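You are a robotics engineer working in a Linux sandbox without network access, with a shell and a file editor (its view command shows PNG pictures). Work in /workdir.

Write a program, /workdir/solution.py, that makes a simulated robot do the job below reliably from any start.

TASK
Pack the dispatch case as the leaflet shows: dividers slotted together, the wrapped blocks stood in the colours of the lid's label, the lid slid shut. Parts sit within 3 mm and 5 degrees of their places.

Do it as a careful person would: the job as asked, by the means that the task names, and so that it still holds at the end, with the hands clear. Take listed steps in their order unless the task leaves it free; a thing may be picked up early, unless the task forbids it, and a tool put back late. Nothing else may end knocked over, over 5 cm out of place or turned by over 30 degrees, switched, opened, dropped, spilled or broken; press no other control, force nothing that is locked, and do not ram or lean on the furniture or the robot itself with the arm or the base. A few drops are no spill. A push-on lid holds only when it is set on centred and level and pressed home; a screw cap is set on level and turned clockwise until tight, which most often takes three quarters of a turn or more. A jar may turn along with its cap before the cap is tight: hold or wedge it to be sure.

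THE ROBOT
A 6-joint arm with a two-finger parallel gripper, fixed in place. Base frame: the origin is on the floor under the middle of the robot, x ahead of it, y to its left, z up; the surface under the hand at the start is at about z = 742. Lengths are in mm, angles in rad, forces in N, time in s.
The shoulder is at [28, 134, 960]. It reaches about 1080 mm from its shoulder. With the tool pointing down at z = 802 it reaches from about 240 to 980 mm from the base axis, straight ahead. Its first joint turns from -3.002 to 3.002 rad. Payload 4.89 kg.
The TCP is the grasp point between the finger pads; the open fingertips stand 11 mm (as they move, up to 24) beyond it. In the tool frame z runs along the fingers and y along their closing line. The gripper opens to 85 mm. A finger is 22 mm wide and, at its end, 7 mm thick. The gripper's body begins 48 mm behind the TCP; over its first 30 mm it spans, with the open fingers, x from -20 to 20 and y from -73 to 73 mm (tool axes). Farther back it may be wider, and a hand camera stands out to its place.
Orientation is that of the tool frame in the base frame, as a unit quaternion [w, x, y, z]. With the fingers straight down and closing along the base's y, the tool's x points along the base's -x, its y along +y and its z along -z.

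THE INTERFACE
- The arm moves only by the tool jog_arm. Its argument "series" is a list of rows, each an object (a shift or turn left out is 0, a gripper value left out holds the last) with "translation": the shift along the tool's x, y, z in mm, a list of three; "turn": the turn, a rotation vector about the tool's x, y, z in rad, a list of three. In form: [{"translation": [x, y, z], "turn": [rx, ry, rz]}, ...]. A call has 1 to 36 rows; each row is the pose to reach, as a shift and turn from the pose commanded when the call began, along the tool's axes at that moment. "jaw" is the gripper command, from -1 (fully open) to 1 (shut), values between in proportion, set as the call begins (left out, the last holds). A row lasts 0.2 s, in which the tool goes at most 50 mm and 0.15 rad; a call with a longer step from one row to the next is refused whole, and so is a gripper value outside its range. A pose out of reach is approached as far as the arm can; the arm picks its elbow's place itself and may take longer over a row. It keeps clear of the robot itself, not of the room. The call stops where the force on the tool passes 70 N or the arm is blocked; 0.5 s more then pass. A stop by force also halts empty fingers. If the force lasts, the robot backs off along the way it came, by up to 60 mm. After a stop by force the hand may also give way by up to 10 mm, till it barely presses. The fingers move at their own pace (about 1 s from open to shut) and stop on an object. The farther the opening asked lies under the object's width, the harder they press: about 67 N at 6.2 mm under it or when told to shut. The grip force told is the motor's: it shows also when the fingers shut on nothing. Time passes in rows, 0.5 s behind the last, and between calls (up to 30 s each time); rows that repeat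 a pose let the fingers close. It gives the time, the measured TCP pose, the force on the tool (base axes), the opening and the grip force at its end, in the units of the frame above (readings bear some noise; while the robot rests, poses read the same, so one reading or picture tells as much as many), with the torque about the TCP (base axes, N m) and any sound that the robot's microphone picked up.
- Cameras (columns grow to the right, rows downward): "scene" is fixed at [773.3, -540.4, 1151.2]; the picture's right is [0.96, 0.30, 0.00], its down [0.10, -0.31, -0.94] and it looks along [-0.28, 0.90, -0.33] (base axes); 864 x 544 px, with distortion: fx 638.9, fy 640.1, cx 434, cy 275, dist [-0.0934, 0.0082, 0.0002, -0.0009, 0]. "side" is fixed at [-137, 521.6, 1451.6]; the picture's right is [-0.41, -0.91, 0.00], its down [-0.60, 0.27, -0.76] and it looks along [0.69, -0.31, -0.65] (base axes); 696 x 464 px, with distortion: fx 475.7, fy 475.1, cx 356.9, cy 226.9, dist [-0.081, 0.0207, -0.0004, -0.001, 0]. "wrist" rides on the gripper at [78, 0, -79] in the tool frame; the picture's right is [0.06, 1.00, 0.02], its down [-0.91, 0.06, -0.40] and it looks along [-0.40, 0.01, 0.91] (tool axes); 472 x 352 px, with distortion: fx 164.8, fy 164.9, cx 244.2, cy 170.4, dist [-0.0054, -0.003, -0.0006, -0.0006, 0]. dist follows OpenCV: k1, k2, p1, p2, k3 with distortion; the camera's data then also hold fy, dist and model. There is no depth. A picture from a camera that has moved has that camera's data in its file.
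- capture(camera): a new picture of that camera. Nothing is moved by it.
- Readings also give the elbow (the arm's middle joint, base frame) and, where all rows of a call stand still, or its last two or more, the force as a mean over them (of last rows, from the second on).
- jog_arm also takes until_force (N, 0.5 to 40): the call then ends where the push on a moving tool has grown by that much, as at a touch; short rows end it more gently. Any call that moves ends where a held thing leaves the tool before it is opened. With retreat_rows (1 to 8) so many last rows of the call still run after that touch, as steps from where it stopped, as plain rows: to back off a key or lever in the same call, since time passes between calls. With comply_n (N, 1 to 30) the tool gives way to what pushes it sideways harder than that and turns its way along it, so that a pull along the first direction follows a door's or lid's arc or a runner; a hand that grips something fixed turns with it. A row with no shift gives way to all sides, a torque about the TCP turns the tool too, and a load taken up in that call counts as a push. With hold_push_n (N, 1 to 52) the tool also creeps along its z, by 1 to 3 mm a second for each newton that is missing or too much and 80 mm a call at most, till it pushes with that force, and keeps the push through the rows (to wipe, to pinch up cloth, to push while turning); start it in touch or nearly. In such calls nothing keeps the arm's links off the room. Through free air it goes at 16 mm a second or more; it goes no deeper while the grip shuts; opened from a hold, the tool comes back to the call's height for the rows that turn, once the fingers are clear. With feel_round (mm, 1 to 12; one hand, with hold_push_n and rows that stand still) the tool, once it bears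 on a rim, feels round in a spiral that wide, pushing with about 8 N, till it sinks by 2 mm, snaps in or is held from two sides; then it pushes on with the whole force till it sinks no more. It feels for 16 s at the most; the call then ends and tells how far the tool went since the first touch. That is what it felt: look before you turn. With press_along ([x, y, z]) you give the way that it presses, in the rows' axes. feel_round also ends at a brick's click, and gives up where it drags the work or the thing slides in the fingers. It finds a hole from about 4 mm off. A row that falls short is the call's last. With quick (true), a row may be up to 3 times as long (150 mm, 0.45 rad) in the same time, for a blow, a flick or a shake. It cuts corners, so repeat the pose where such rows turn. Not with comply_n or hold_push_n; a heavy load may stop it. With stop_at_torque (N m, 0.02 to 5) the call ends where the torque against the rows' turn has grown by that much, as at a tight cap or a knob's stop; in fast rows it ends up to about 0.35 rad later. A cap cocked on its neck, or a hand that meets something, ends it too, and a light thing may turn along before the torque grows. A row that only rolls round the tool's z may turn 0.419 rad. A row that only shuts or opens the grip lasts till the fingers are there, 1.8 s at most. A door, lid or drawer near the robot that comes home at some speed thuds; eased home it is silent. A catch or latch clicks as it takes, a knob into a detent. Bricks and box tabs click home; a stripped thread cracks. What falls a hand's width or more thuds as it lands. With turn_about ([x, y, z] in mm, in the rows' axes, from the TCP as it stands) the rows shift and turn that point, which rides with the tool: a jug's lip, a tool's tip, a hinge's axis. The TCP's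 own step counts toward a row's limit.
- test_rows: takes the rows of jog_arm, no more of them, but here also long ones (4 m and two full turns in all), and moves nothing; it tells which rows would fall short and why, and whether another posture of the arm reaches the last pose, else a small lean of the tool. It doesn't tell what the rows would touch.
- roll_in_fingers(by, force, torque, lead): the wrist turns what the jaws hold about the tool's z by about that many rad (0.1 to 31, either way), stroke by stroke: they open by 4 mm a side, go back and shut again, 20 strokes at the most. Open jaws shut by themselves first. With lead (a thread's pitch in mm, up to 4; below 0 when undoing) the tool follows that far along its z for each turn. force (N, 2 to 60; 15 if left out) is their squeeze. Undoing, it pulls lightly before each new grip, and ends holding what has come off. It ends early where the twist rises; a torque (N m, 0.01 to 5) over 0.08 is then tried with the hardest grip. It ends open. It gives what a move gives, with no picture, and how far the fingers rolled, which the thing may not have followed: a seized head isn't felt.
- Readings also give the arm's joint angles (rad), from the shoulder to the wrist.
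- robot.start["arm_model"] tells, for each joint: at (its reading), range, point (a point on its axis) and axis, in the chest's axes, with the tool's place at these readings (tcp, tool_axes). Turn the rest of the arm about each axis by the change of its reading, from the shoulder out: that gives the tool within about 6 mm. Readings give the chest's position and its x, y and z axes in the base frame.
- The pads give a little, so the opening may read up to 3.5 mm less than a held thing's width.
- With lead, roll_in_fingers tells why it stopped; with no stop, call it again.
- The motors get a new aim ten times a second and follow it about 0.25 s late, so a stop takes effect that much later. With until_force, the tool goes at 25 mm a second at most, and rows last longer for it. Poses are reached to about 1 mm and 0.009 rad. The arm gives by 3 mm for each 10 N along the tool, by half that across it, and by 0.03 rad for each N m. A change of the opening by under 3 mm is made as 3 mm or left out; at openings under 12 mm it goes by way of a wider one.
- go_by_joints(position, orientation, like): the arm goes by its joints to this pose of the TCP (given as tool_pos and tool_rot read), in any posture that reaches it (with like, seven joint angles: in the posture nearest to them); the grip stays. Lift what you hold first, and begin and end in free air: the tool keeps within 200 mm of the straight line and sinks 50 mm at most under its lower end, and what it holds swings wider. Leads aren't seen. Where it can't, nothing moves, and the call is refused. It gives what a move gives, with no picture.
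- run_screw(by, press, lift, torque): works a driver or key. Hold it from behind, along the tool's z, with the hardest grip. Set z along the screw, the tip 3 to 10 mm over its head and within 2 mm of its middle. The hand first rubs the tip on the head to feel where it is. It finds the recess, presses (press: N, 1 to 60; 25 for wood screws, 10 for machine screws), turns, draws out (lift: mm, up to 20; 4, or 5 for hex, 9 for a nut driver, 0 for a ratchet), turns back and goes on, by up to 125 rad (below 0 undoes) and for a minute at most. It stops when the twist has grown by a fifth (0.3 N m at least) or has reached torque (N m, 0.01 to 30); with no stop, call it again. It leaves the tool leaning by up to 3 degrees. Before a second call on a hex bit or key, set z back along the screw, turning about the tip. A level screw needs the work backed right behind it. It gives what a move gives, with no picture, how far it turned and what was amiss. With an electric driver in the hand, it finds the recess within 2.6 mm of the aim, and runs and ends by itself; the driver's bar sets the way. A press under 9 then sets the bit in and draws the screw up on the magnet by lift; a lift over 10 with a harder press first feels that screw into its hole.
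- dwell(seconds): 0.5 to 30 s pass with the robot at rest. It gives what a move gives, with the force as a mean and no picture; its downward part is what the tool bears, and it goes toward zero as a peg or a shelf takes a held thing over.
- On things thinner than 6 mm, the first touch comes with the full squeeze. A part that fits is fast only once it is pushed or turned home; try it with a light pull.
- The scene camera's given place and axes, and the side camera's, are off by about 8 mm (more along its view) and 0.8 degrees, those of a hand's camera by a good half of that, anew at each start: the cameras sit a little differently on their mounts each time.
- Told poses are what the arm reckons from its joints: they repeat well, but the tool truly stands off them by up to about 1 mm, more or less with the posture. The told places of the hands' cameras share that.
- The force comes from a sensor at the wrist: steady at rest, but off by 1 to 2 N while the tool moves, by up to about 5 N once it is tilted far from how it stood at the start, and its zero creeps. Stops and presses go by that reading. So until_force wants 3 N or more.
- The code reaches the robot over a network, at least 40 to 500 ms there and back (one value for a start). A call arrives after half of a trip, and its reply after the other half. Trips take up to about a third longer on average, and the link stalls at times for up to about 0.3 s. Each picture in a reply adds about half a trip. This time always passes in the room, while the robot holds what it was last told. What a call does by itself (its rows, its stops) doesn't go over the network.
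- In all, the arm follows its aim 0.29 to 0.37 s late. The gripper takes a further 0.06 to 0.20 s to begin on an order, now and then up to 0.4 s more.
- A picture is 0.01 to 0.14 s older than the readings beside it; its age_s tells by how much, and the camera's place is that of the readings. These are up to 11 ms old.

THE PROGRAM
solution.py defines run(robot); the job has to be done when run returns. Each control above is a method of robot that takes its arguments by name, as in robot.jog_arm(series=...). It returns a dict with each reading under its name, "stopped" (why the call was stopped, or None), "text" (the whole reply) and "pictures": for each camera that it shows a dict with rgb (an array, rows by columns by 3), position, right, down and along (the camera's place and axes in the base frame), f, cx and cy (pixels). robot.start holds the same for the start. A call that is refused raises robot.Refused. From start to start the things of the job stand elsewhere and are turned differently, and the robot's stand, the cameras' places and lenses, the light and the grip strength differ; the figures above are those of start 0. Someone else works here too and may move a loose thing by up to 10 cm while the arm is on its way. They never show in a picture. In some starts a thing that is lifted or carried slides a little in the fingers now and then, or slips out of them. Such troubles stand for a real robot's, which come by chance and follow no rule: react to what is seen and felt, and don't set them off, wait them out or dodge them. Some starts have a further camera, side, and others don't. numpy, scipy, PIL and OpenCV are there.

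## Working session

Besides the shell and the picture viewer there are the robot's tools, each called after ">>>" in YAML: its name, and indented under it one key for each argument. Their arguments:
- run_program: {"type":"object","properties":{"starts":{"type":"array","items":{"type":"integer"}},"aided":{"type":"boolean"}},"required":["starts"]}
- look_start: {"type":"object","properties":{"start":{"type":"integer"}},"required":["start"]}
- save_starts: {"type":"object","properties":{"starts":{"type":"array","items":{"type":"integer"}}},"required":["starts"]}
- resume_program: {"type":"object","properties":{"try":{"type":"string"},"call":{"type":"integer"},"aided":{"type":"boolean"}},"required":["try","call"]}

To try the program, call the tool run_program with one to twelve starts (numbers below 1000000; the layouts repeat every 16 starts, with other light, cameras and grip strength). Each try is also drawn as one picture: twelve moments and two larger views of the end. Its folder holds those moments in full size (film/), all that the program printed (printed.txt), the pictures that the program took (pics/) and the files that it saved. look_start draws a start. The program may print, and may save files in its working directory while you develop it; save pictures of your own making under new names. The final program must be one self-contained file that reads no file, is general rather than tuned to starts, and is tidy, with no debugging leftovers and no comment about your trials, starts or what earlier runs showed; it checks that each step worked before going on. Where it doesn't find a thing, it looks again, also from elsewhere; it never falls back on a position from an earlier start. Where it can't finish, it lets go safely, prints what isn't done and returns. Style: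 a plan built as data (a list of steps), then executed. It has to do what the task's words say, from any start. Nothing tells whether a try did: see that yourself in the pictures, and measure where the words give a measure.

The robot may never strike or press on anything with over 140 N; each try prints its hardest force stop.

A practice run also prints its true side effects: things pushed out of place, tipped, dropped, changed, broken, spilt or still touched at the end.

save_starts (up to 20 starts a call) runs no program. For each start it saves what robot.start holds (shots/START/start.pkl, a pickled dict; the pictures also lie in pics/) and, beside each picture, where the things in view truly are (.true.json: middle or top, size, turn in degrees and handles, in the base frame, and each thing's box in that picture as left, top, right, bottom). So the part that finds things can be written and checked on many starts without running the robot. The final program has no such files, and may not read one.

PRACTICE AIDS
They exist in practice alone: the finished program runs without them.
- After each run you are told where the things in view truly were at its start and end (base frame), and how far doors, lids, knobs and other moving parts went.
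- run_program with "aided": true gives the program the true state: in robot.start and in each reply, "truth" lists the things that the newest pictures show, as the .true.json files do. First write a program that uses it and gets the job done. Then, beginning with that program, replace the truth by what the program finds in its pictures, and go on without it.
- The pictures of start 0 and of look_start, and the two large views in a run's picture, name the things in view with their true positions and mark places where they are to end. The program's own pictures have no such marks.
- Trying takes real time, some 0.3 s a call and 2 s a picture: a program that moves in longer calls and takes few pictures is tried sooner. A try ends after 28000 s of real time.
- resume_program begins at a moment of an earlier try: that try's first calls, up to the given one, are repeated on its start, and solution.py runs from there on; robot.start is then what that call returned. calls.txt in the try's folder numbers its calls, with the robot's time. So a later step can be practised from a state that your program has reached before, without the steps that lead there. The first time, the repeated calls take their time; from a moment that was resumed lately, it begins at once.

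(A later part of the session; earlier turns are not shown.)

View /workdir/dev/leaf.png

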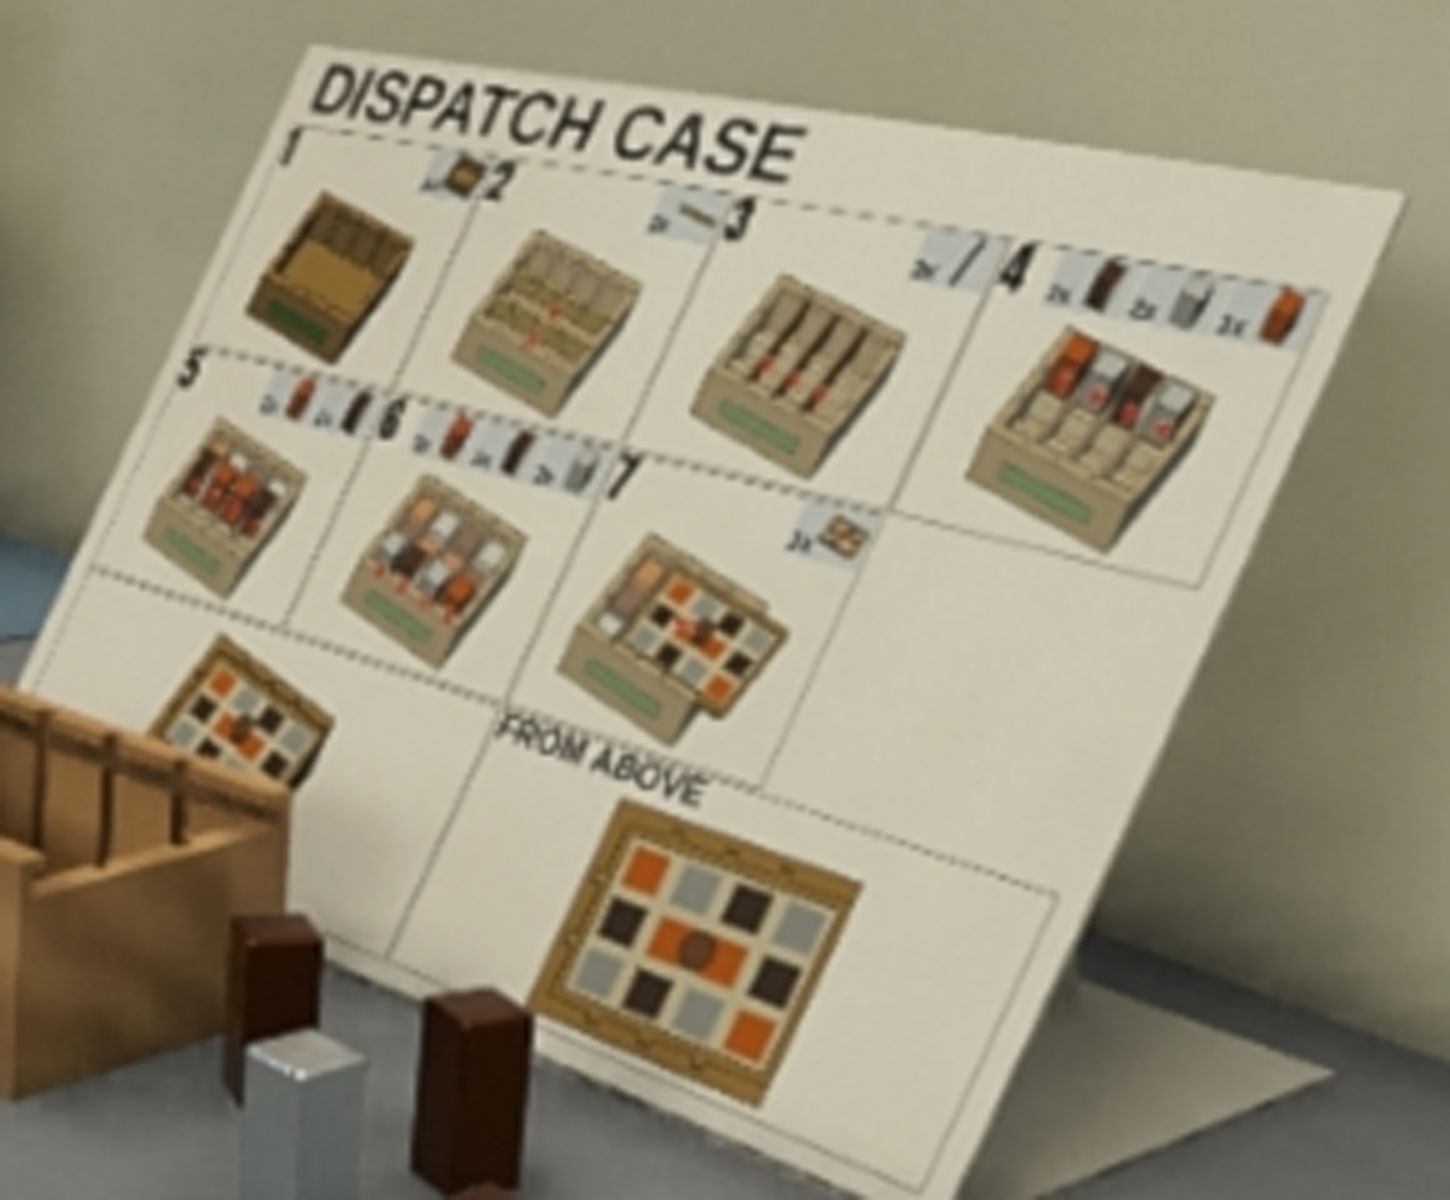

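View /workdir/dev/m_scene0.png

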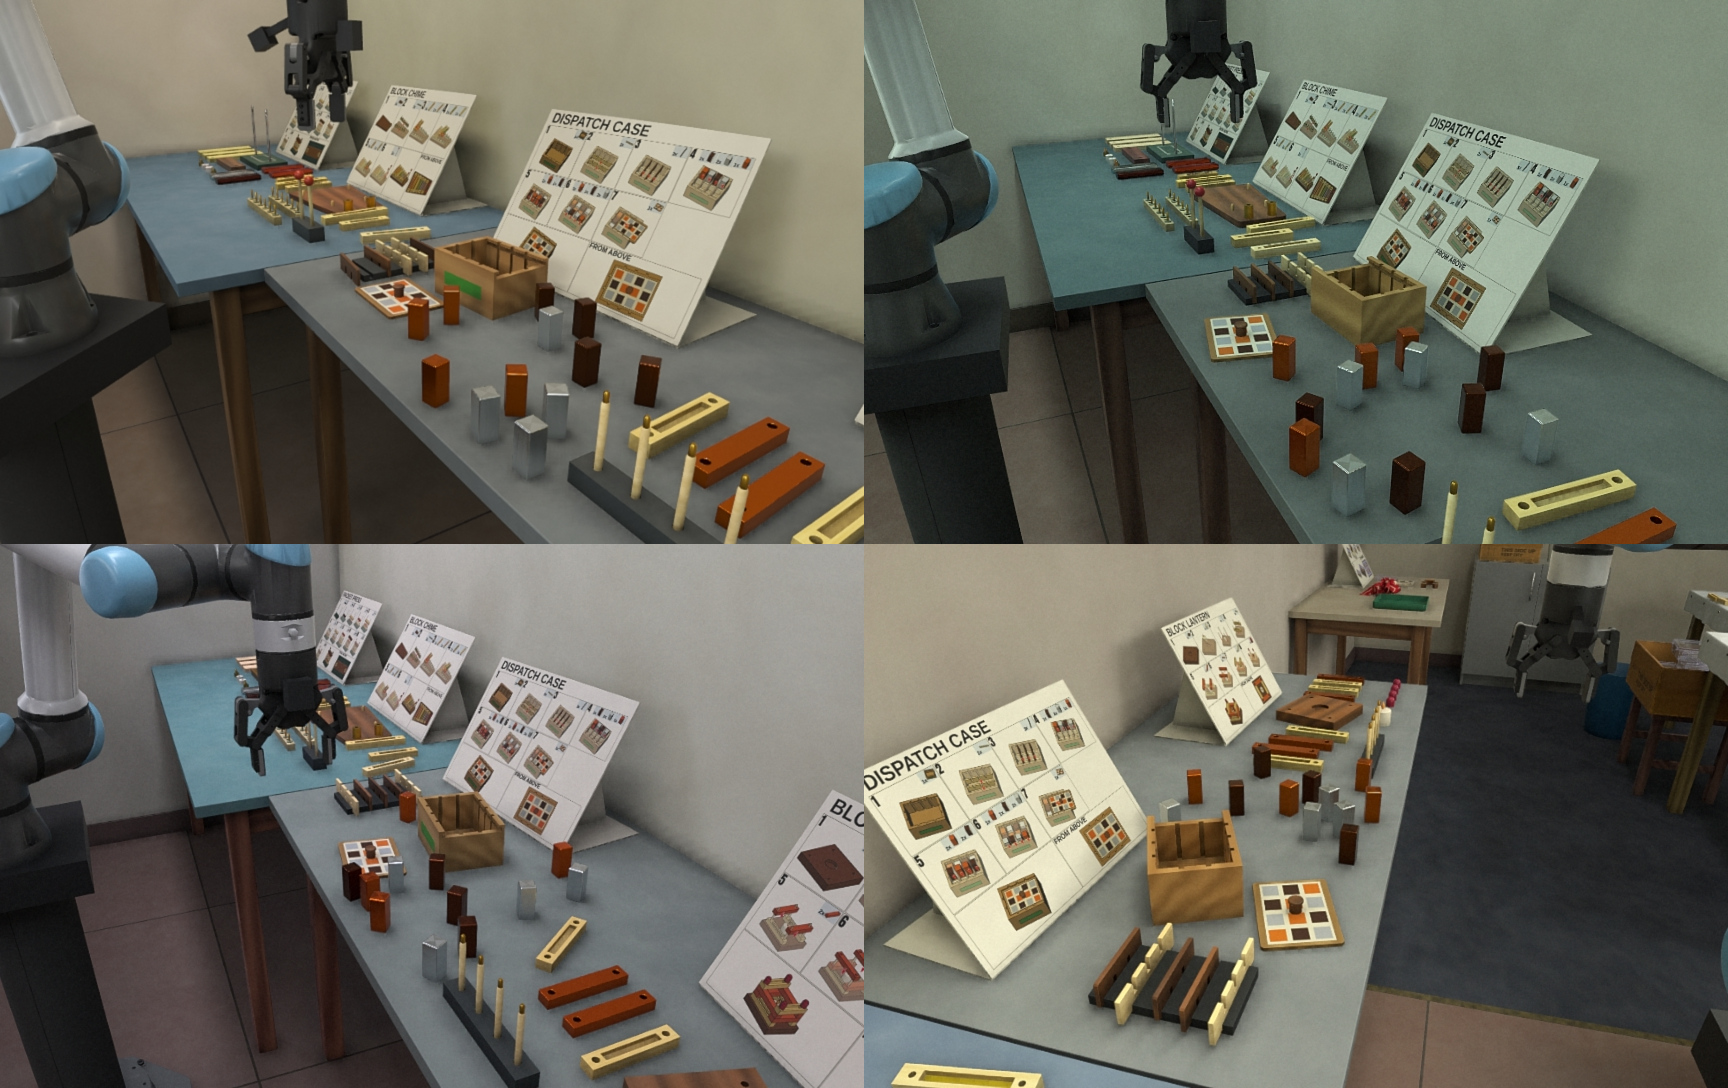

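View /workdir/dev/m_scene1.png

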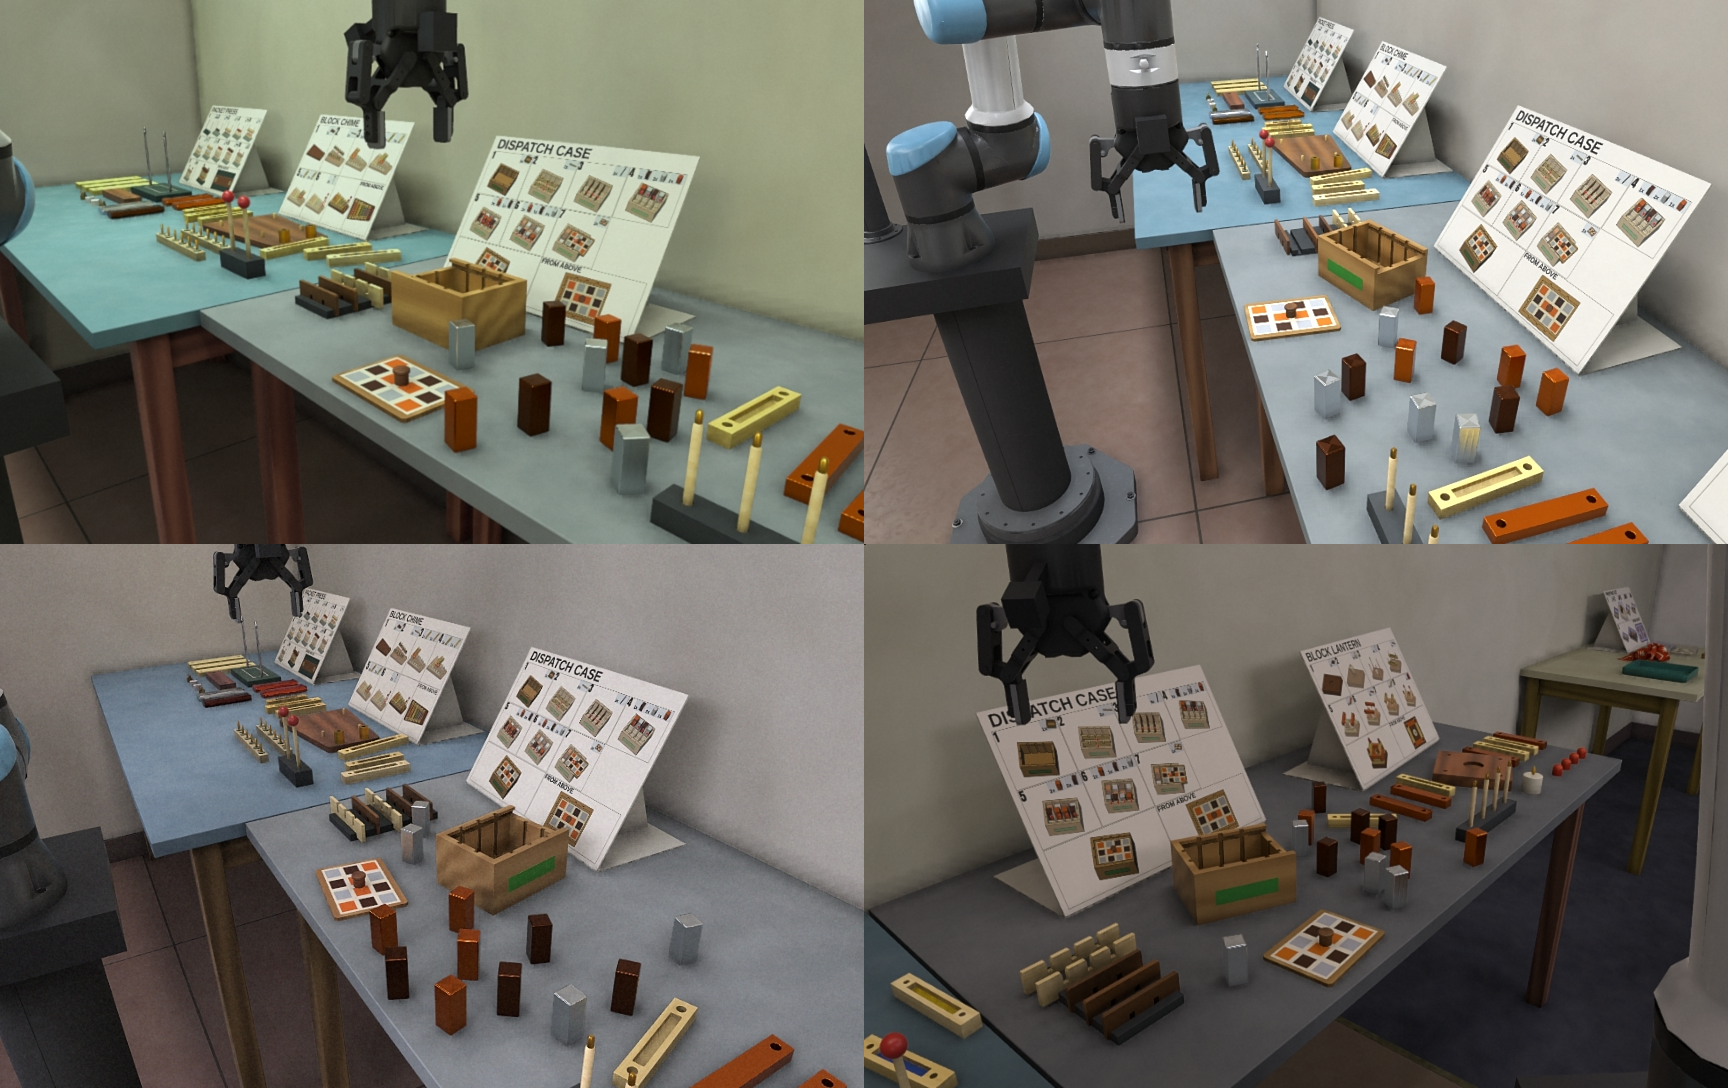

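View /workdir/dev/m_side2.png

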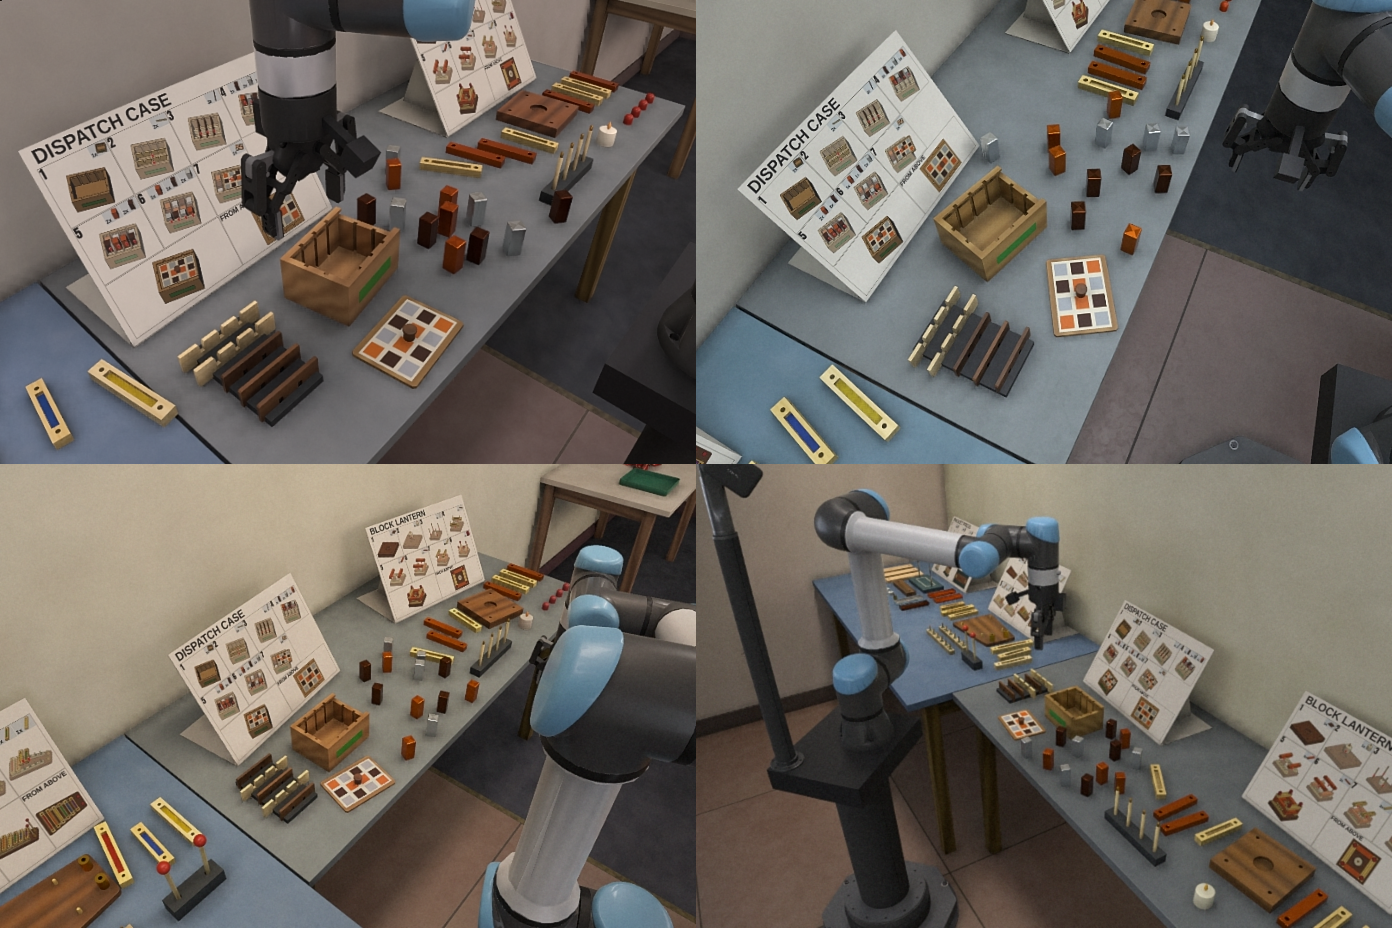

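View /workdir/dev/m_wrist0.png

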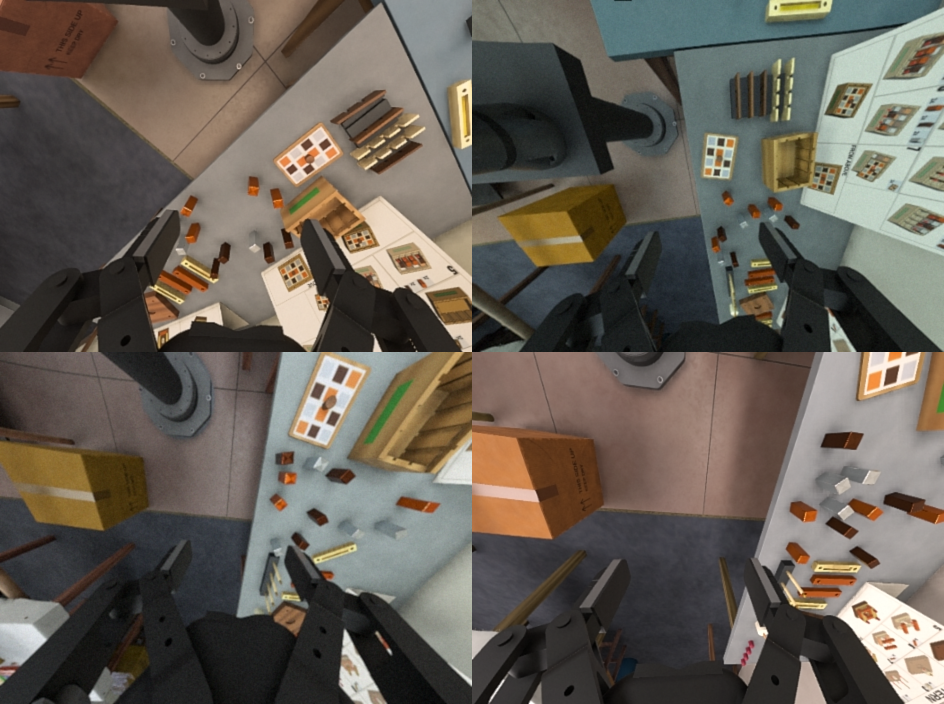

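```bash
cd /workdir; cat > /tmp/sum2.py <<'E'
import json,pickle,glob,numpy as np
from scipy.spatial.transform import Rotation as R
np.set_printoptions(precision=2,suppress=True,linewidth=200)
for s in range(16):
    st=pickle.load(open(f'shots/{s}/start.pkl','rb'))
    T={}
    for c in ('scene','side','wrist'):
        try: d=json.load(open(f'shots/{s}/pics/000_{c}.true.json'))
        except: continue
        for t in d['things']:
            T[(t['name'],tuple(t.get('centre',t.get('top',[]))))]=t
    w=st['pictures']['wrist']; q=st['tool_rot']; Rt=R.from_quat(q[1:]+q[:1]).as_matrix()
    print(s,st['tool_pos'],'wrist',Rt.T@(w['position']-st['tool_pos']),Rt.T@w['along'],w['f'],'scene',st['pictures']['scene']['position'],st['pictures']['scene']['f'], set(k[0] for k in T)-{'copper wrapped block','dark wrapped block','silver wrapped block','long divider','short divider','dispatch case'})
    print('    ',[(k[0][:2],*map(int,k[1]),int(T[k]['yaw']),T[k]['tilt']) for k in sorted(T) if 'block' not in k[0]], [T[k]['size'] for k in T if 'case' in k[0]], [T[k]['tilt'] for k in T if 'block' in k[0]])
E
python3 /tmp/sum2.py
```

```text
0 [386.5, 215.5, 1053.3] wrist [ 77.66  -1.06 -79.74] [-0.4   0.01  0.91] 164.8 scene [ 773.3 -540.4 1151.2] 638.9 set()
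     [('di', 572, 422, 782, -37, 0), ('lo', 365, 520, 762, -42, 0), ('lo', 388, 545, 762, -42, 0), ('sh', 309, 446, 758, -49, 0), ('sh', 342, 495, 762, -42, 0), ('sh', 410, 570, 762, -42, 0)] [[150.0, 116.0, 79.0]] [0, 0, 0, 0, 0, 0, 0, 0, 0, 0]
1 [152.0, 421.1, 1083.7] wrist [ 80.35  -4.4  -76.44] [-0.35  0.05  0.93] 131.2 scene [1039.   211.1 1219.1] 681.8 set()
     [('di', 163, 667, 788, -173, 0), ('lo', -19, 654, 769, 4, 0), ('lo', -17, 620, 769, 4, 0), ('sh', -15, 587, 769, 4, 0), ('sh', -13, 554, 769, 4, 0), ('sh', -11, 520, 769, 4, 0)] [[149.0, 115.0, 78.0]] [0, 0, 0, 0, 0, 0, 0, 0, 0, 0]
2 [455.2, 421.3, 1020.4] wrist [ 80.4  -7.5 -82.2] [-0.41 -0.03  0.91] 131.3 scene [1304.1  184.2 1343.2] 700.6 set()
     [('di', 303, 761, 777, -12, 0), ('lo', 16, 650, 757, -3, 0), ('lo', 24, 788, 757, -3, 0), ('sh', 18, 684, 757, -3, 0), ('sh', 20, 719, 757, -3, 0), ('sh', 22, 753, 757, -3, 0)] [[154.0, 119.0, 81.0]] [0, 0, 0, 0, 0, 0, 0, 0, 0, 0]
3 [552.0, 270.2, 1014.3] wrist [ 83.09   5.41 -80.11] [-0.47  0.07  0.88] 154.7 scene [-403.5  489.5 1287. ] 646.3 set()
     [('di', 339, 756, 788, 22, 0), ('lo', 128, 642, 767, -4, 0), ('lo', 135, 749, 767, -4, 0), ('sh', 123, 679, 767, -4, 0), ('sh', 133, 713, 767, -4, 0), ('sh', 137, 785, 767, -4, 0)] [[159.0, 123.0, 84.0]] [0, 0, 0, 0, 0, 0, 0, 0, 0, 0]
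4 [343.8, 459.9, 1038.7] wrist [ 82.3   -0.54 -79.2 ] [-0.44 -0.01  0.9 ] 188.6 scene [ 909.1  -30.  1108. ] 700.6 set()
     [('di', 239, 636, 786, 176, 0), ('lo', 31, 610, 766, 177, 0), ('lo', 34, 680, 766, -3, 0), ('sh', 28, 540, 766, -3, 0), ('sh', 29, 575, 766, -3, 0), ('sh', 33, 645, 766, 177, 0)] [[155.0, 120.0, 81.0]] [0, 0, 0, 0, 0, 0, 0, 0, 0, 0]
5 [485.8, 364.1, 1004.1] wrist [ 79.09   3.16 -81.5 ] [-0.46 -0.02  0.89] 155.6 scene [1197.6  330.5 1295.7] 628.9 set()
     [('di', 316, 716, 783, 18, 0), ('lo', 134, 733, 763, -3, 0), ('lo', 136, 767, 763, -3, 0), ('sh', 116, 611, 759, -2, 0), ('sh', 131, 666, 763, -3, 0), ('sh', 133, 699, 763, -3, 0)] [[151.0, 117.0, 79.0]] [0, 0, 0, 0, 0, 0, 0, 0, 0, 0]
6 [-67.0, 432.0, 1110.8] wrist [ 79.5   -0.04 -79.3 ] [-0.43  0.05  0.9 ] 126.8 scene [ 976.1  152.9 1253.6] 664.5 set()
     [('di', 277, 640, 787, 101, 0), ('lo', -1, 578, 767, -179, 0), ('lo', 0, 510, 767, 1, 0), ('sh', -2, 612, 767, 1, 0), ('sh', -2, 646, 767, -179, 0), ('sh', -1, 544, 767, 1, 0)] [[151.0, 117.0, 79.0]] [0, 0, 0, 0, 0, 0, 0, 0, 0, 0]
7 [311.3, 519.5, 1089.9] wrist [ 84.4  -5.3 -78.7] [-0.36  0.06  0.93] 147.0 scene [-275.2  339.9 1232.6] 673.3 set()
     [('di', 605, 406, 772, -66, 0), ('lo', 395, 568, 753, -41, 0), ('lo', 418, 594, 753, -41, 0), ('sh', 328, 491, 753, -41, 0), ('sh', 351, 517, 753, -41, 0), ('sh', 373, 542, 753, -41, 0)] [[151.0, 117.0, 79.0]] [0, 0, 0, 0, 0, 0, 0, 0, 0, 0]
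8 [472.7, 357.9, 1021.1] wrist [ 78.9  -2.8 -76.2] [-0.39  0.02  0.92] 216.5 scene [  59.7 -873.7 1395.2] 666.6 set()
     [('di', 575, 199, 776, -79, 0), ('lo', 577, 419, 756, -88, 0), ('lo', 613, 420, 756, -88, 0), ('sh', 469, 415, 756, -88, 0), ('sh', 505, 416, 756, -88, 0), ('sh', 541, 418, 756, -88, 0)] [[160.0, 124.0, 84.0]] [0, 0, 0, 0, 0, 0, 0, 0, 0, 0]
9 [290.1, 338.6, 1037.3] wrist [ 79.5    0.46 -82.6 ] [-0.37  0.03  0.93] 130.5 scene [ 841.    -7.9 1097.1] 655.5 set()
     [('di', 227, 751, 782, -21, 0), ('lo', 12, 728, 761, -5, 0), ('lo', 15, 764, 761, -5, 0), ('sh', 6, 657, 761, -5, 0), ('sh', 8, 620, 761, -5, 0), ('sh', 9, 692, 761, -5, 0)] [[160.0, 124.0, 84.0]] [0, 0, 0, 0, 0, 0, 0, 0, 0, 0]
10 [484.7, 266.5, 1013.1] wrist [ 80.9  -1.8 -80.9] [-0.36  0.    0.93] 127.4 scene [-428.1  237.1 1112.9] 686.8 set()
     [('di', 291, 717, 779, -3, 0), ('lo', 95, 690, 759, 176, 0), ('lo', 100, 759, 759, -4, 0), ('sh', 93, 656, 759, -4, 0), ('sh', 97, 724, 759, 176, 0), ('sh', 102, 793, 759, -4, 0)] [[153.0, 118.0, 80.0]] [0, 0, 0, 0, 0, 0, 0, 0, 0, 0]
11 [543.9, 136.1, 1097.7] wrist [ 78.44   0.9  -80.56] [-0.39  0.06  0.92] 140.9 scene [ 909.8 -498.6 1141.2] 670.6 set()
     [('di', 585, 320, 774, -44, 0), ('lo', 379, 467, 754, -43, 0), ('lo', 425, 517, 754, 137, 0), ('sh', 333, 417, 754, -43, 0), ('sh', 356, 442, 754, -43, 0), ('sh', 402, 492, 754, 137, 0)] [[151.0, 117.0, 79.0]] [0, 0, 0, 0, 0, 0, 0, 0, 0, 0]
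12 [549.8, 104.1, 1005.1] wrist [ 79.2   -1.56 -82.9 ] [-0.47 -0.    0.88] 148.6 scene [ 942.3 -387.4 1191.9] 686.3 set()
     [('di', 552, 420, 773, -31, 0), ('lo', 356, 533, 753, -39, 0), ('lo', 378, 559, 753, -39, 0), ('sh', 291, 453, 753, -39, 0), ('sh', 312, 480, 753, -39, 0), ('sh', 334, 506, 753, -39, 0)] [[153.0, 118.0, 80.0]] [0, 0, 0, 0, 0, 0, 0, 0, 0, 0]
13 [343.1, 349.4, 1073.4] wrist [ 78.6   4.1 -79.2] [-0.39  0.    0.92] 150.9 scene [1423.4  329.2 1289.9] 686.8 set()
     [('di', 229, 773, 776, -1, 0), ('lo', -1, 672, 756, 2, 0), ('lo', 0, 638, 756, 2, 0), ('sh', -4, 775, 756, 2, 0), ('sh', -3, 741, 756, 2, 0), ('sh', -2, 707, 756, 2, 0)] [[153.0, 118.0, 80.0]] [0, 0, 0, 0, 0, 0, 0, 0, 0, 0]
14 [454.9, -154.6, 1049.7] wrist [ 75.2   -1.05 -78.2 ] [-0.38  0.03  0.92] 160.0 scene [ 656.9 -558.8 1245.6] 704.6 set()
     [('di', 615, 318, 791, 103, 0), ('lo', 366, 441, 771, 131, 0), ('lo', 473, 535, 771, -49, 0), ('sh', 393, 464, 771, -49, 0), ('sh', 420, 488, 771, 131, 0), ('sh', 447, 511, 771, -49, 0)] [[158.0, 123.0, 83.0]] [0, 0, 0, 0, 0, 0, 0, 0, 0, 0]
15 [434.0, 236.1, 1100.1] wrist [ 81.59   3.82 -79.04] [-0.49  0.02  0.87] 151.6 scene [-566.5  452.1 1195.8] 689.4 set()
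     [('di', 170, 782, 779, 16, 0), ('lo', -14, 763, 759, -1, 0), ('lo', -14, 797, 759, -1, 0), ('sh', -16, 662, 759, -1, 0), ('sh', -15, 696, 759, -1, 0), ('sh', -1, 729, 759, -1, 0)] [[149.0, 116.0, 78.0]] [0, 0, 0, 0, 0, 0, 0, 0, 0, 0]
```

View /workdir/dev/m_side3.png

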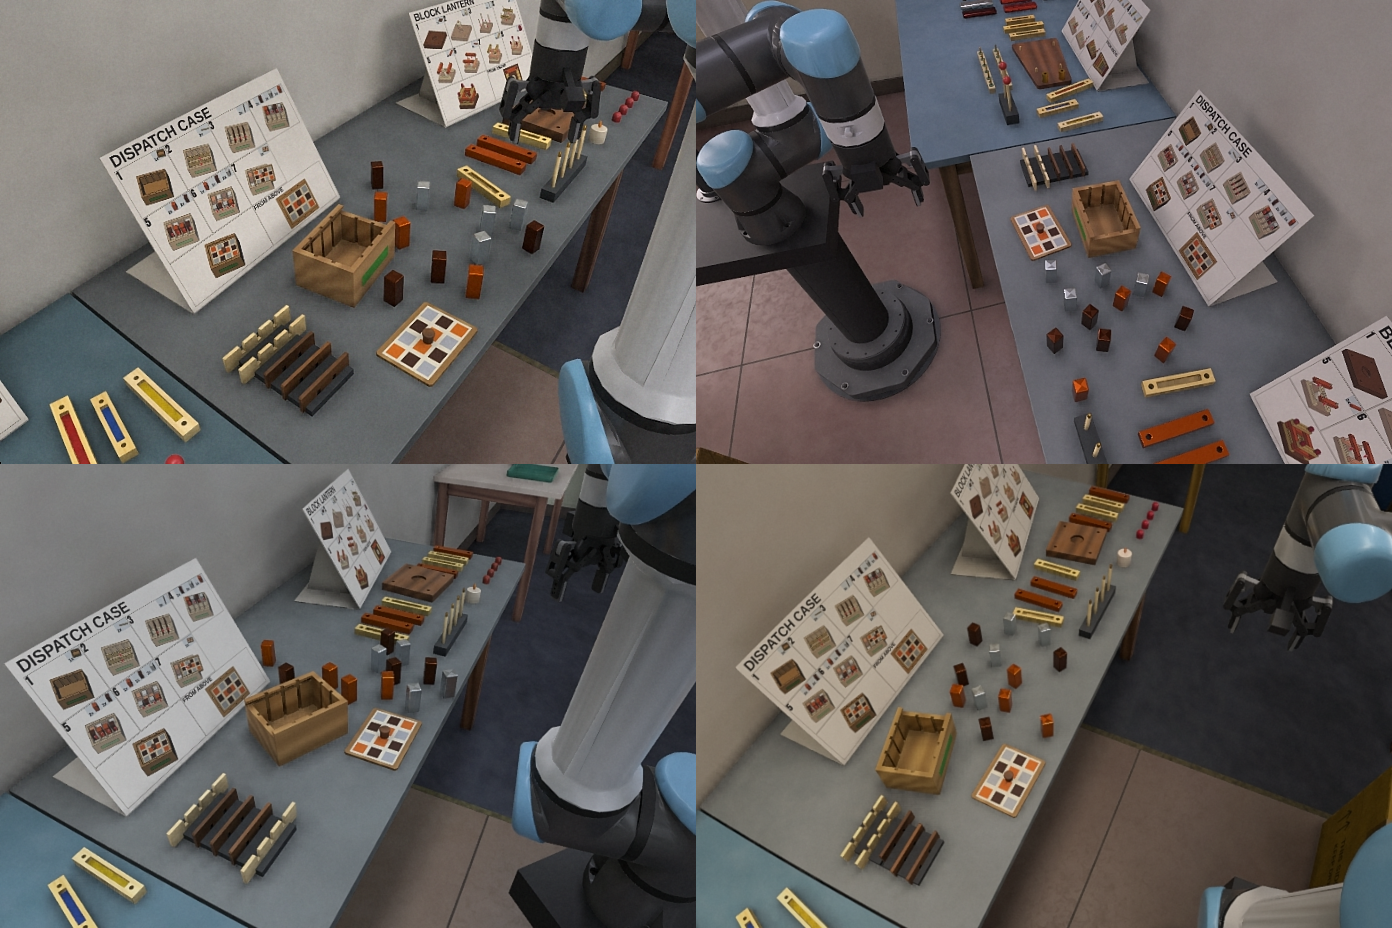

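>>> look_start:
  start: 8

```text
time: 0.0
tool_pos: [472.7, 357.9, 1021.1]
tool_rot: [0.0, 0.0, 1.0, 0.0]
ft_force: [0.0, 0.0, 0.0]
torque: [0.0, 0.0, 0.0]
opening: 85.1
gripper_force: 0.1
joint angles: [0.466, 0.133, 0.0, 1.745, 1.876, 1.571, 0.466]
elbow: [107.0, 31.0, 1381.1]
chest position: [-0.0, -0.0, 960.0]
chest axes: [[1.0, -0.0001, 0.0], [0.0001, 1.0, 0.0], [0.0, 0.0, 1.0]]
pictures: runs/002_start8/pics/000_scene.png, runs/002_start8/pics/000_wrist.png, runs/002_start8/pics/000_side.png
```

View /workdir/runs/002_start8/pics/000_side.png

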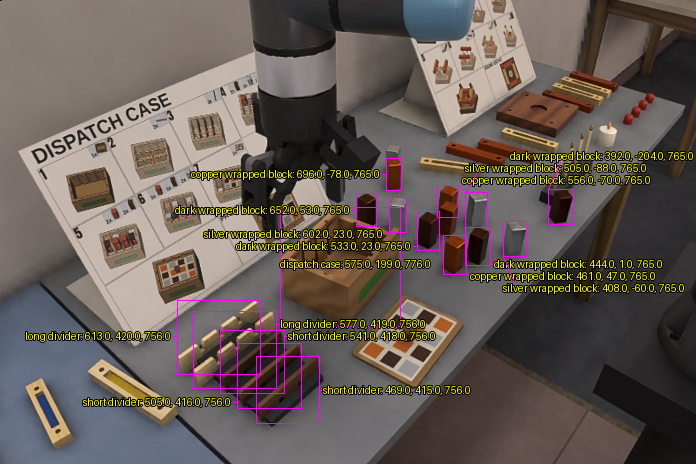

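```bash
cd /workdir; python3 -c "
import cv2,numpy as np
im=cv2.imread('shots/8/pics/000_side.png')
cv2.imwrite('dev/a.png',cv2.resize(im[190:440,160:480],None,fx=4,fy=4,interpolation=cv2.INTER_CUBIC))
im=cv2.imread('shots/8/pics/000_wrist.png')
cv2.imwrite('dev/b.png',cv2.resize(im,None,fx=2,fy=2,interpolation=cv2.INTER_CUBIC))
"; ls runs runs/*
```

```text
runs:
002_start8

runs/002_start8:
pics
```

View /workdir/dev/a.png

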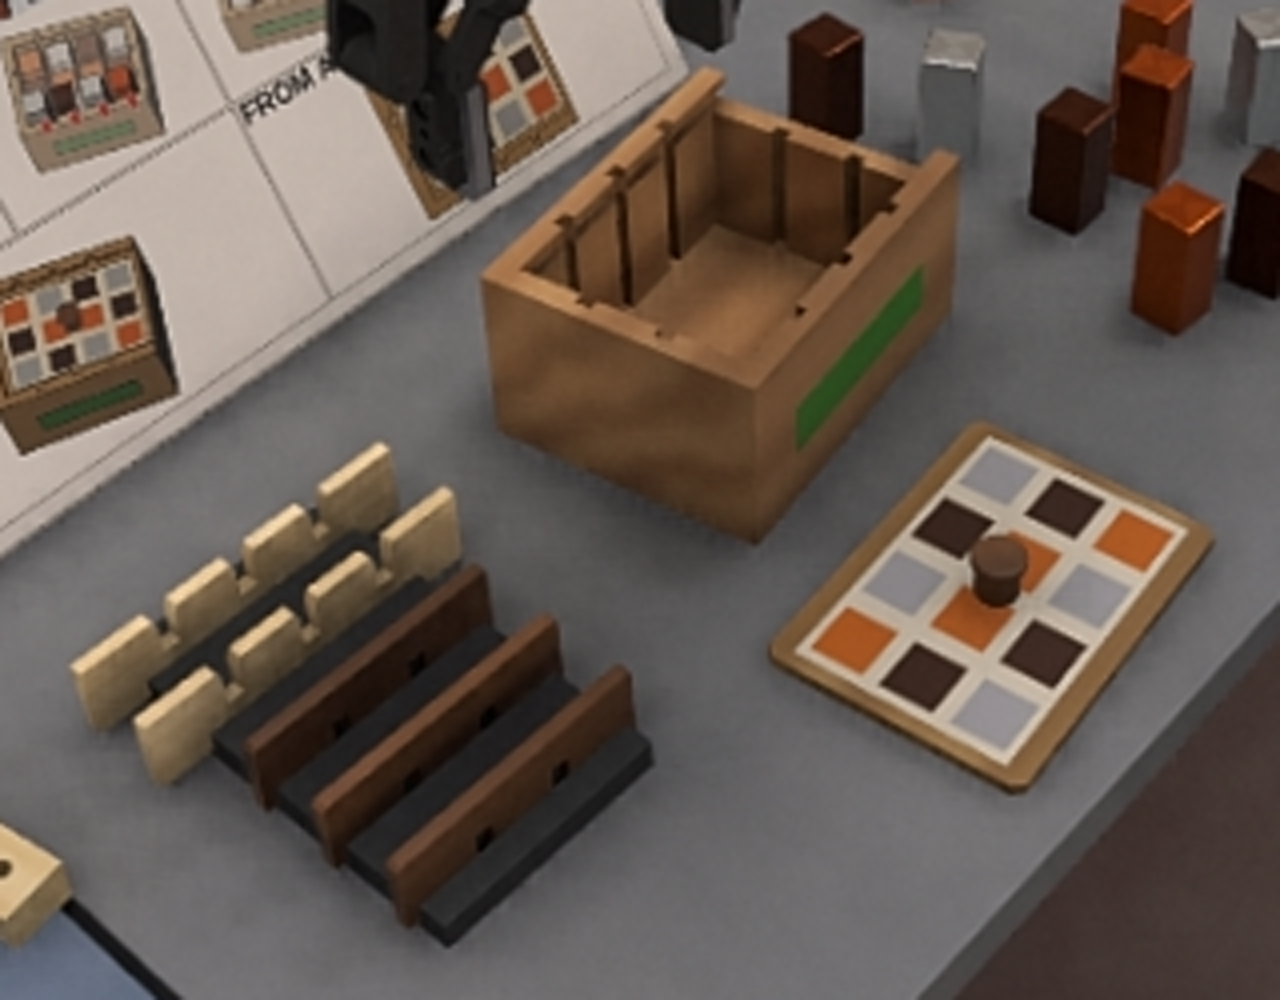

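```bash
cd /workdir; cat > dev/base.py <<'E'
import numpy as np, cv2, pickle, time
from scipy.spatial.transform import Rotation as Rot
np.set_printoptions(precision=2,suppress=True,linewidth=200)
def quat2R(q): return Rot.from_quat([q[1],q[2],q[3],q[0]]).as_matrix()
def down(yaw):
    c,s=np.cos(yaw),np.sin(yaw)
    return np.array([[c,s,0],[s,-c,0],[0,0,-1.]])
class A:
    def __init__(s,robot):
        s.r=robot; s.upd(robot.start); s.cp=s.p.copy(); s.cR=s.R.copy()
    def upd(s,o):
        s.o=o
        if 'tool_pos' in o:
            s.p=np.array(o['tool_pos'],float); s.R=quat2R(o['tool_rot']); s.q=np.array(o['joint angles'])
    def go(s,p,R=None,v=45,w=0.14,hold=0,verbose=True,**kw):
        p=np.array(p,float); R=s.cR if R is None else R
        while True:
            d=s.cR.T@(p-s.cp); rv=Rot.from_matrix(s.cR.T@R).as_rotvec()
            n=max(1,int(np.ceil(max(np.linalg.norm(d)/v,np.linalg.norm(rv)/w))))
            m=min(n,36-hold)
            rows=[dict(translation=(d*k/n).tolist(),turn=(rv*k/n).tolist()) for k in range(1,m+1)]
            rows+=rows[-1:]*hold
            t=time.time()
            o=s.r.jog_arm(series=rows,**kw); s.upd(o)
            s.cp=s.cp+s.cR@d*m/n; s.cR=s.cR@Rot.from_rotvec(rv*m/n).as_matrix()
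            if verbose: print('go',p,'err',s.p-s.cp,'rerr mrad',1000*Rot.from_matrix(s.R@s.cR.T).as_rotvec(),'F',o['ft_force'],'open',o['opening'],'q6',s.q[-1],o['stopped'],'t',o['time'],list(o['pictures']),round(time.time()-t,2))
            if o['stopped']:
                print(o['text']); s.cp=s.p.copy(); s.cR=s.R.copy(); return o
            if m==n: return o
    def jaw(s,mm):
        return s.go(s.cp,jaw=float(np.clip(1-2*mm/85,-1,1)))
E
cat dev/base.py > solution.py; cat >> solution.py <<'E'
def run(robot):
    a=A(robot)
    T=robot.start['truth']
    print(T)
    things=T['things'] if isinstance(T,dict) else T
    case=[t for t in things if 'case' in t['name']][0]
    c=np.array(case['centre']); z0=case['foot_top_z'][0]; yaw=np.radians(case['yaw'])
    o=a.go(a.p+[0,0,10]); print(o['text']); print(o.keys())
    o=robot.capture(camera='wrist'); print(o['text'],o.keys())
    az=np.arctan2(c[1],c[0])
    a.go([c[0]-100*np.cos(az),c[1]-100*np.sin(az),z0+280],down(az+np.pi))
    a.go(a.cp,hold=2)
    a.go([c[0],c[1],z0+140],down(yaw-np.pi/2))
    for d in ([0.3,0,0],[0.3,0,0],[-0.3,0,0],[0,0.5,0],[0,-0.5,0],[5,0,0],[-5,0,0]):
        a.go(a.cp+d)
    for w in (40,30,27,24,12,9,6,0,9,85): a.jaw(w)
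E
```

```text
(no output)
```

>>> run_program:
  starts: [9]
  aided: true

```text
start 9: the program ran to its end; ended at 32 s after 22 calls; force stops 0; side effects: none; picture: runs/003_start9/film.png
truly, at the start (base frame, mm): dispatch case middle [227.0, 751.0, 782.0], turned -21.0 degrees; long divider middle [12.0, 728.0, 761.0], turned -5.0 degrees; long divider middle [15.0, 764.0, 761.0], turned -5.0 degrees; short divider middle [8.0, 620.0, 761.0], turned -5.0 degrees; short divider middle [6.0, 657.0, 761.0], turned -5.0 degrees; short divider middle [9.0, 692.0, 761.0], turned -5.0 degrees; copper wrapped block middle [609.0, 633.0, 770.0], turned 33.0 degrees; silver wrapped block middle [520.0, 629.0, 770.0], turned 168.0 degrees; dark wrapped block middle [471.0, 557.0, 770.0], turned -122.0 degrees; silver wrapped block middle [544.0, 533.0, 770.0], turned 118.0 degrees; dark wrapped block middle [303.0, 612.0, 770.0], turned 24.0 degrees; copper wrapped block middle [469.0, 723.0, 770.0], turned 115.0 degrees; copper wrapped block middle [416.0, 695.0, 770.0], turned 50.0 degrees; dark wrapped block middle [444.0, 484.0, 770.0], turned -157.0 degrees; silver wrapped block middle [400.0, 836.0, 770.0], turned -118.0 degrees; dark wrapped block middle [387.0, 609.0, 770.0], turned -67.0 degrees
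truly, at the end (base frame, mm): dispatch case middle [227.0, 751.0, 782.0], turned -21.0 degrees; long divider middle [12.0, 728.0, 761.0], turned -5.0 degrees; long divider middle [15.0, 764.0, 761.0], turned -5.0 degrees; short divider middle [8.0, 620.0, 761.0], turned -5.0 degrees; short divider middle [6.0, 657.0, 761.0], turned -5.0 degrees; short divider middle [9.0, 692.0, 761.0], turned -5.0 degrees; copper wrapped block middle [609.0, 633.0, 770.0], turned 33.0 degrees; silver wrapped block middle [520.0, 629.0, 770.0], turned 168.0 degrees; dark wrapped block middle [471.0, 557.0, 770.0], turned -122.0 degrees; silver wrapped block middle [544.0, 533.0, 770.0], turned 118.0 degrees; dark wrapped block middle [303.0, 612.0, 770.0], turned 24.0 degrees; copper wrapped block middle [469.0, 723.0, 770.0], turned 115.0 degrees; copper wrapped block middle [416.0, 695.0, 770.0], turned 50.0 degrees; dark wrapped block middle [444.0, 484.0, 770.0], turned -157.0 degrees; silver wrapped block middle [400.0, 836.0, 770.0], turned -118.0 degrees; dark wrapped block middle [387.0, 609.0, 770.0], turned -67.0 degrees
rr [ 0.33  0.52 -0.5 ] rerr mrad [ 1.19 -1.61 -0.26] F [0.0, -0.8, 0.4] open 85.3 q6 -0.115 None t 5.8 [] 0.46
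go [227. 751. 880.] err [0.5 0.2 0.1] rerr mrad [ 1.13 -1.65 -1.66] F [0.4, 0.1, -0.2] open 85.3 q6 -0.024 None t 7.5 [] 0.84
go [227.3 751.  880. ] err [ 0.  -0.1 -0.6] rerr mrad [ 2.78 -0.52 -1.66] F [0.8, 0.0, 0.0] open 85.3 q6 -0.026 None t 8.6 [] 0.35
go [227.6 751.  880. ] err [-0.3 -0.1 -0.7] rerr mrad [ 2.78 -0.52 -1.66] F [0.7, 0.2, -0.2] open 85.3 q6 -0.026 None t 9.7 [] 0.35
go [227.3 751.  880. ] err [ 0.  -0.1 -0.7] rerr mrad [ 2.78 -0.52 -1.66] F [0.7, 0.0, -0.1] open 85.3 q6 -0.026 None t 10.7 [] 0.36
go [227.3 751.5 880. ] err [ 0.4  0.1 -0.6] rerr mrad [ 2.78 -0.52 -1.66] F [0.9, 0.0, -0.1] open 85.3 q6 -0.026 None t 11.8 [] 0.36
go [227.3 751.  880. ] err [ 0.2  0.6 -0.4] rerr mrad [ 2.78 -0.52 -1.66] F [1.0, 0.0, -0.1] open 85.3 q6 -0.026 None t 12.9 [] 0.65
go [232.3 751.  880. ] err [ 0.  -0.1 -0.5] rerr mrad [ 2.78 -0.52 -1.66] F [0.3, 0.1, 0.0] open 85.3 q6 -0.031 None t 14.0 [] 0.37
go [227.3 751.  880. ] err [ 0.5  0.3 -0.3] rerr mrad [ 2.78 -0.52 -1.66] F [0.7, -0.5, -0.5] open 85.3 q6 -0.026 None t 15.0 [] 0.38
go [227.3 751.  880. ] err [ 0.4  0.3 -0.3] rerr mrad [ 2.78 -0.52 -1.66] F [1.1, -0.1, -0.2] open 40.5 q6 -0.026 None t 16.7 [] 0.56
go [227.3 751.  880. ] err [ 0.4  0.3 -0.3] rerr mrad [ 2.78 -0.52 -1.66] F [1.3, -0.8, -0.3] open 30.3 q6 -0.026 None t 18.2 [] 0.5
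go [227.3 751.  880. ] err [ 0.4  0.3 -0.3] rerr mrad [ 2.78 -0.52 -1.66] F [1.1, -0.3, -0.5] open 27.2 q6 -0.026 None t 20.0 [] 0.83
go [227.3 751.  880. ] err [ 0.4  0.3 -0.3] rerr mrad [ 2.78 -0.52 -1.66] F [1.1, -0.5, -0.3] open 24.5 q6 -0.026 None t 21.7 [] 0.57
go [227.3 751.  880. ] err [ 0.4  0.3 -0.3] rerr mrad [ 2.78 -0.52 -1.66] F [0.9, -0.4, -0.3] open 12.2 q6 -0.026 None t 23.0 [] 0.44
go [227.3 751.  880. ] err [ 0.4  0.3 -0.3] rerr mrad [ 2.78 -0.52 -1.66] F [1.1, -0.6, -0.4] open 8.5 q6 -0.026 None t 24.8 [] 0.54
go [227.3 751.  880. ] err [ 0.4  0.3 -0.3] rerr mrad [ 2.78 -0.52 -1.66] F [1.2, -0.3, -0.6] open 5.1 q6 -0.026 None t 26.6 [] 0.82
go [227.3 751.  880. ] err [ 0.4  0.3 -0.3] rerr mrad [ 2.78 -0.52 -1.66] F [1.0, -0.4, -0.5] open 0.0 q6 -0.026 None t 27.8 [] 0.49
go [227.3 751.  880. ] err [ 0.4  0.3 -0.3] rerr mrad [ 2.78 -0.52 -1.66] F [1.2, -0.5, -0.3] open 9.9 q6 -0.026 None t 29.3 [] 0.52
go [227.3 751.  880. ] err [ 0.4  0.3 -0.3] rerr mrad [ 2.78 -0.52 -1.66] F [1.1, -0.7, -0.3] open 84.7 q6 -0.026 None t 31.4 [] 0.64
```

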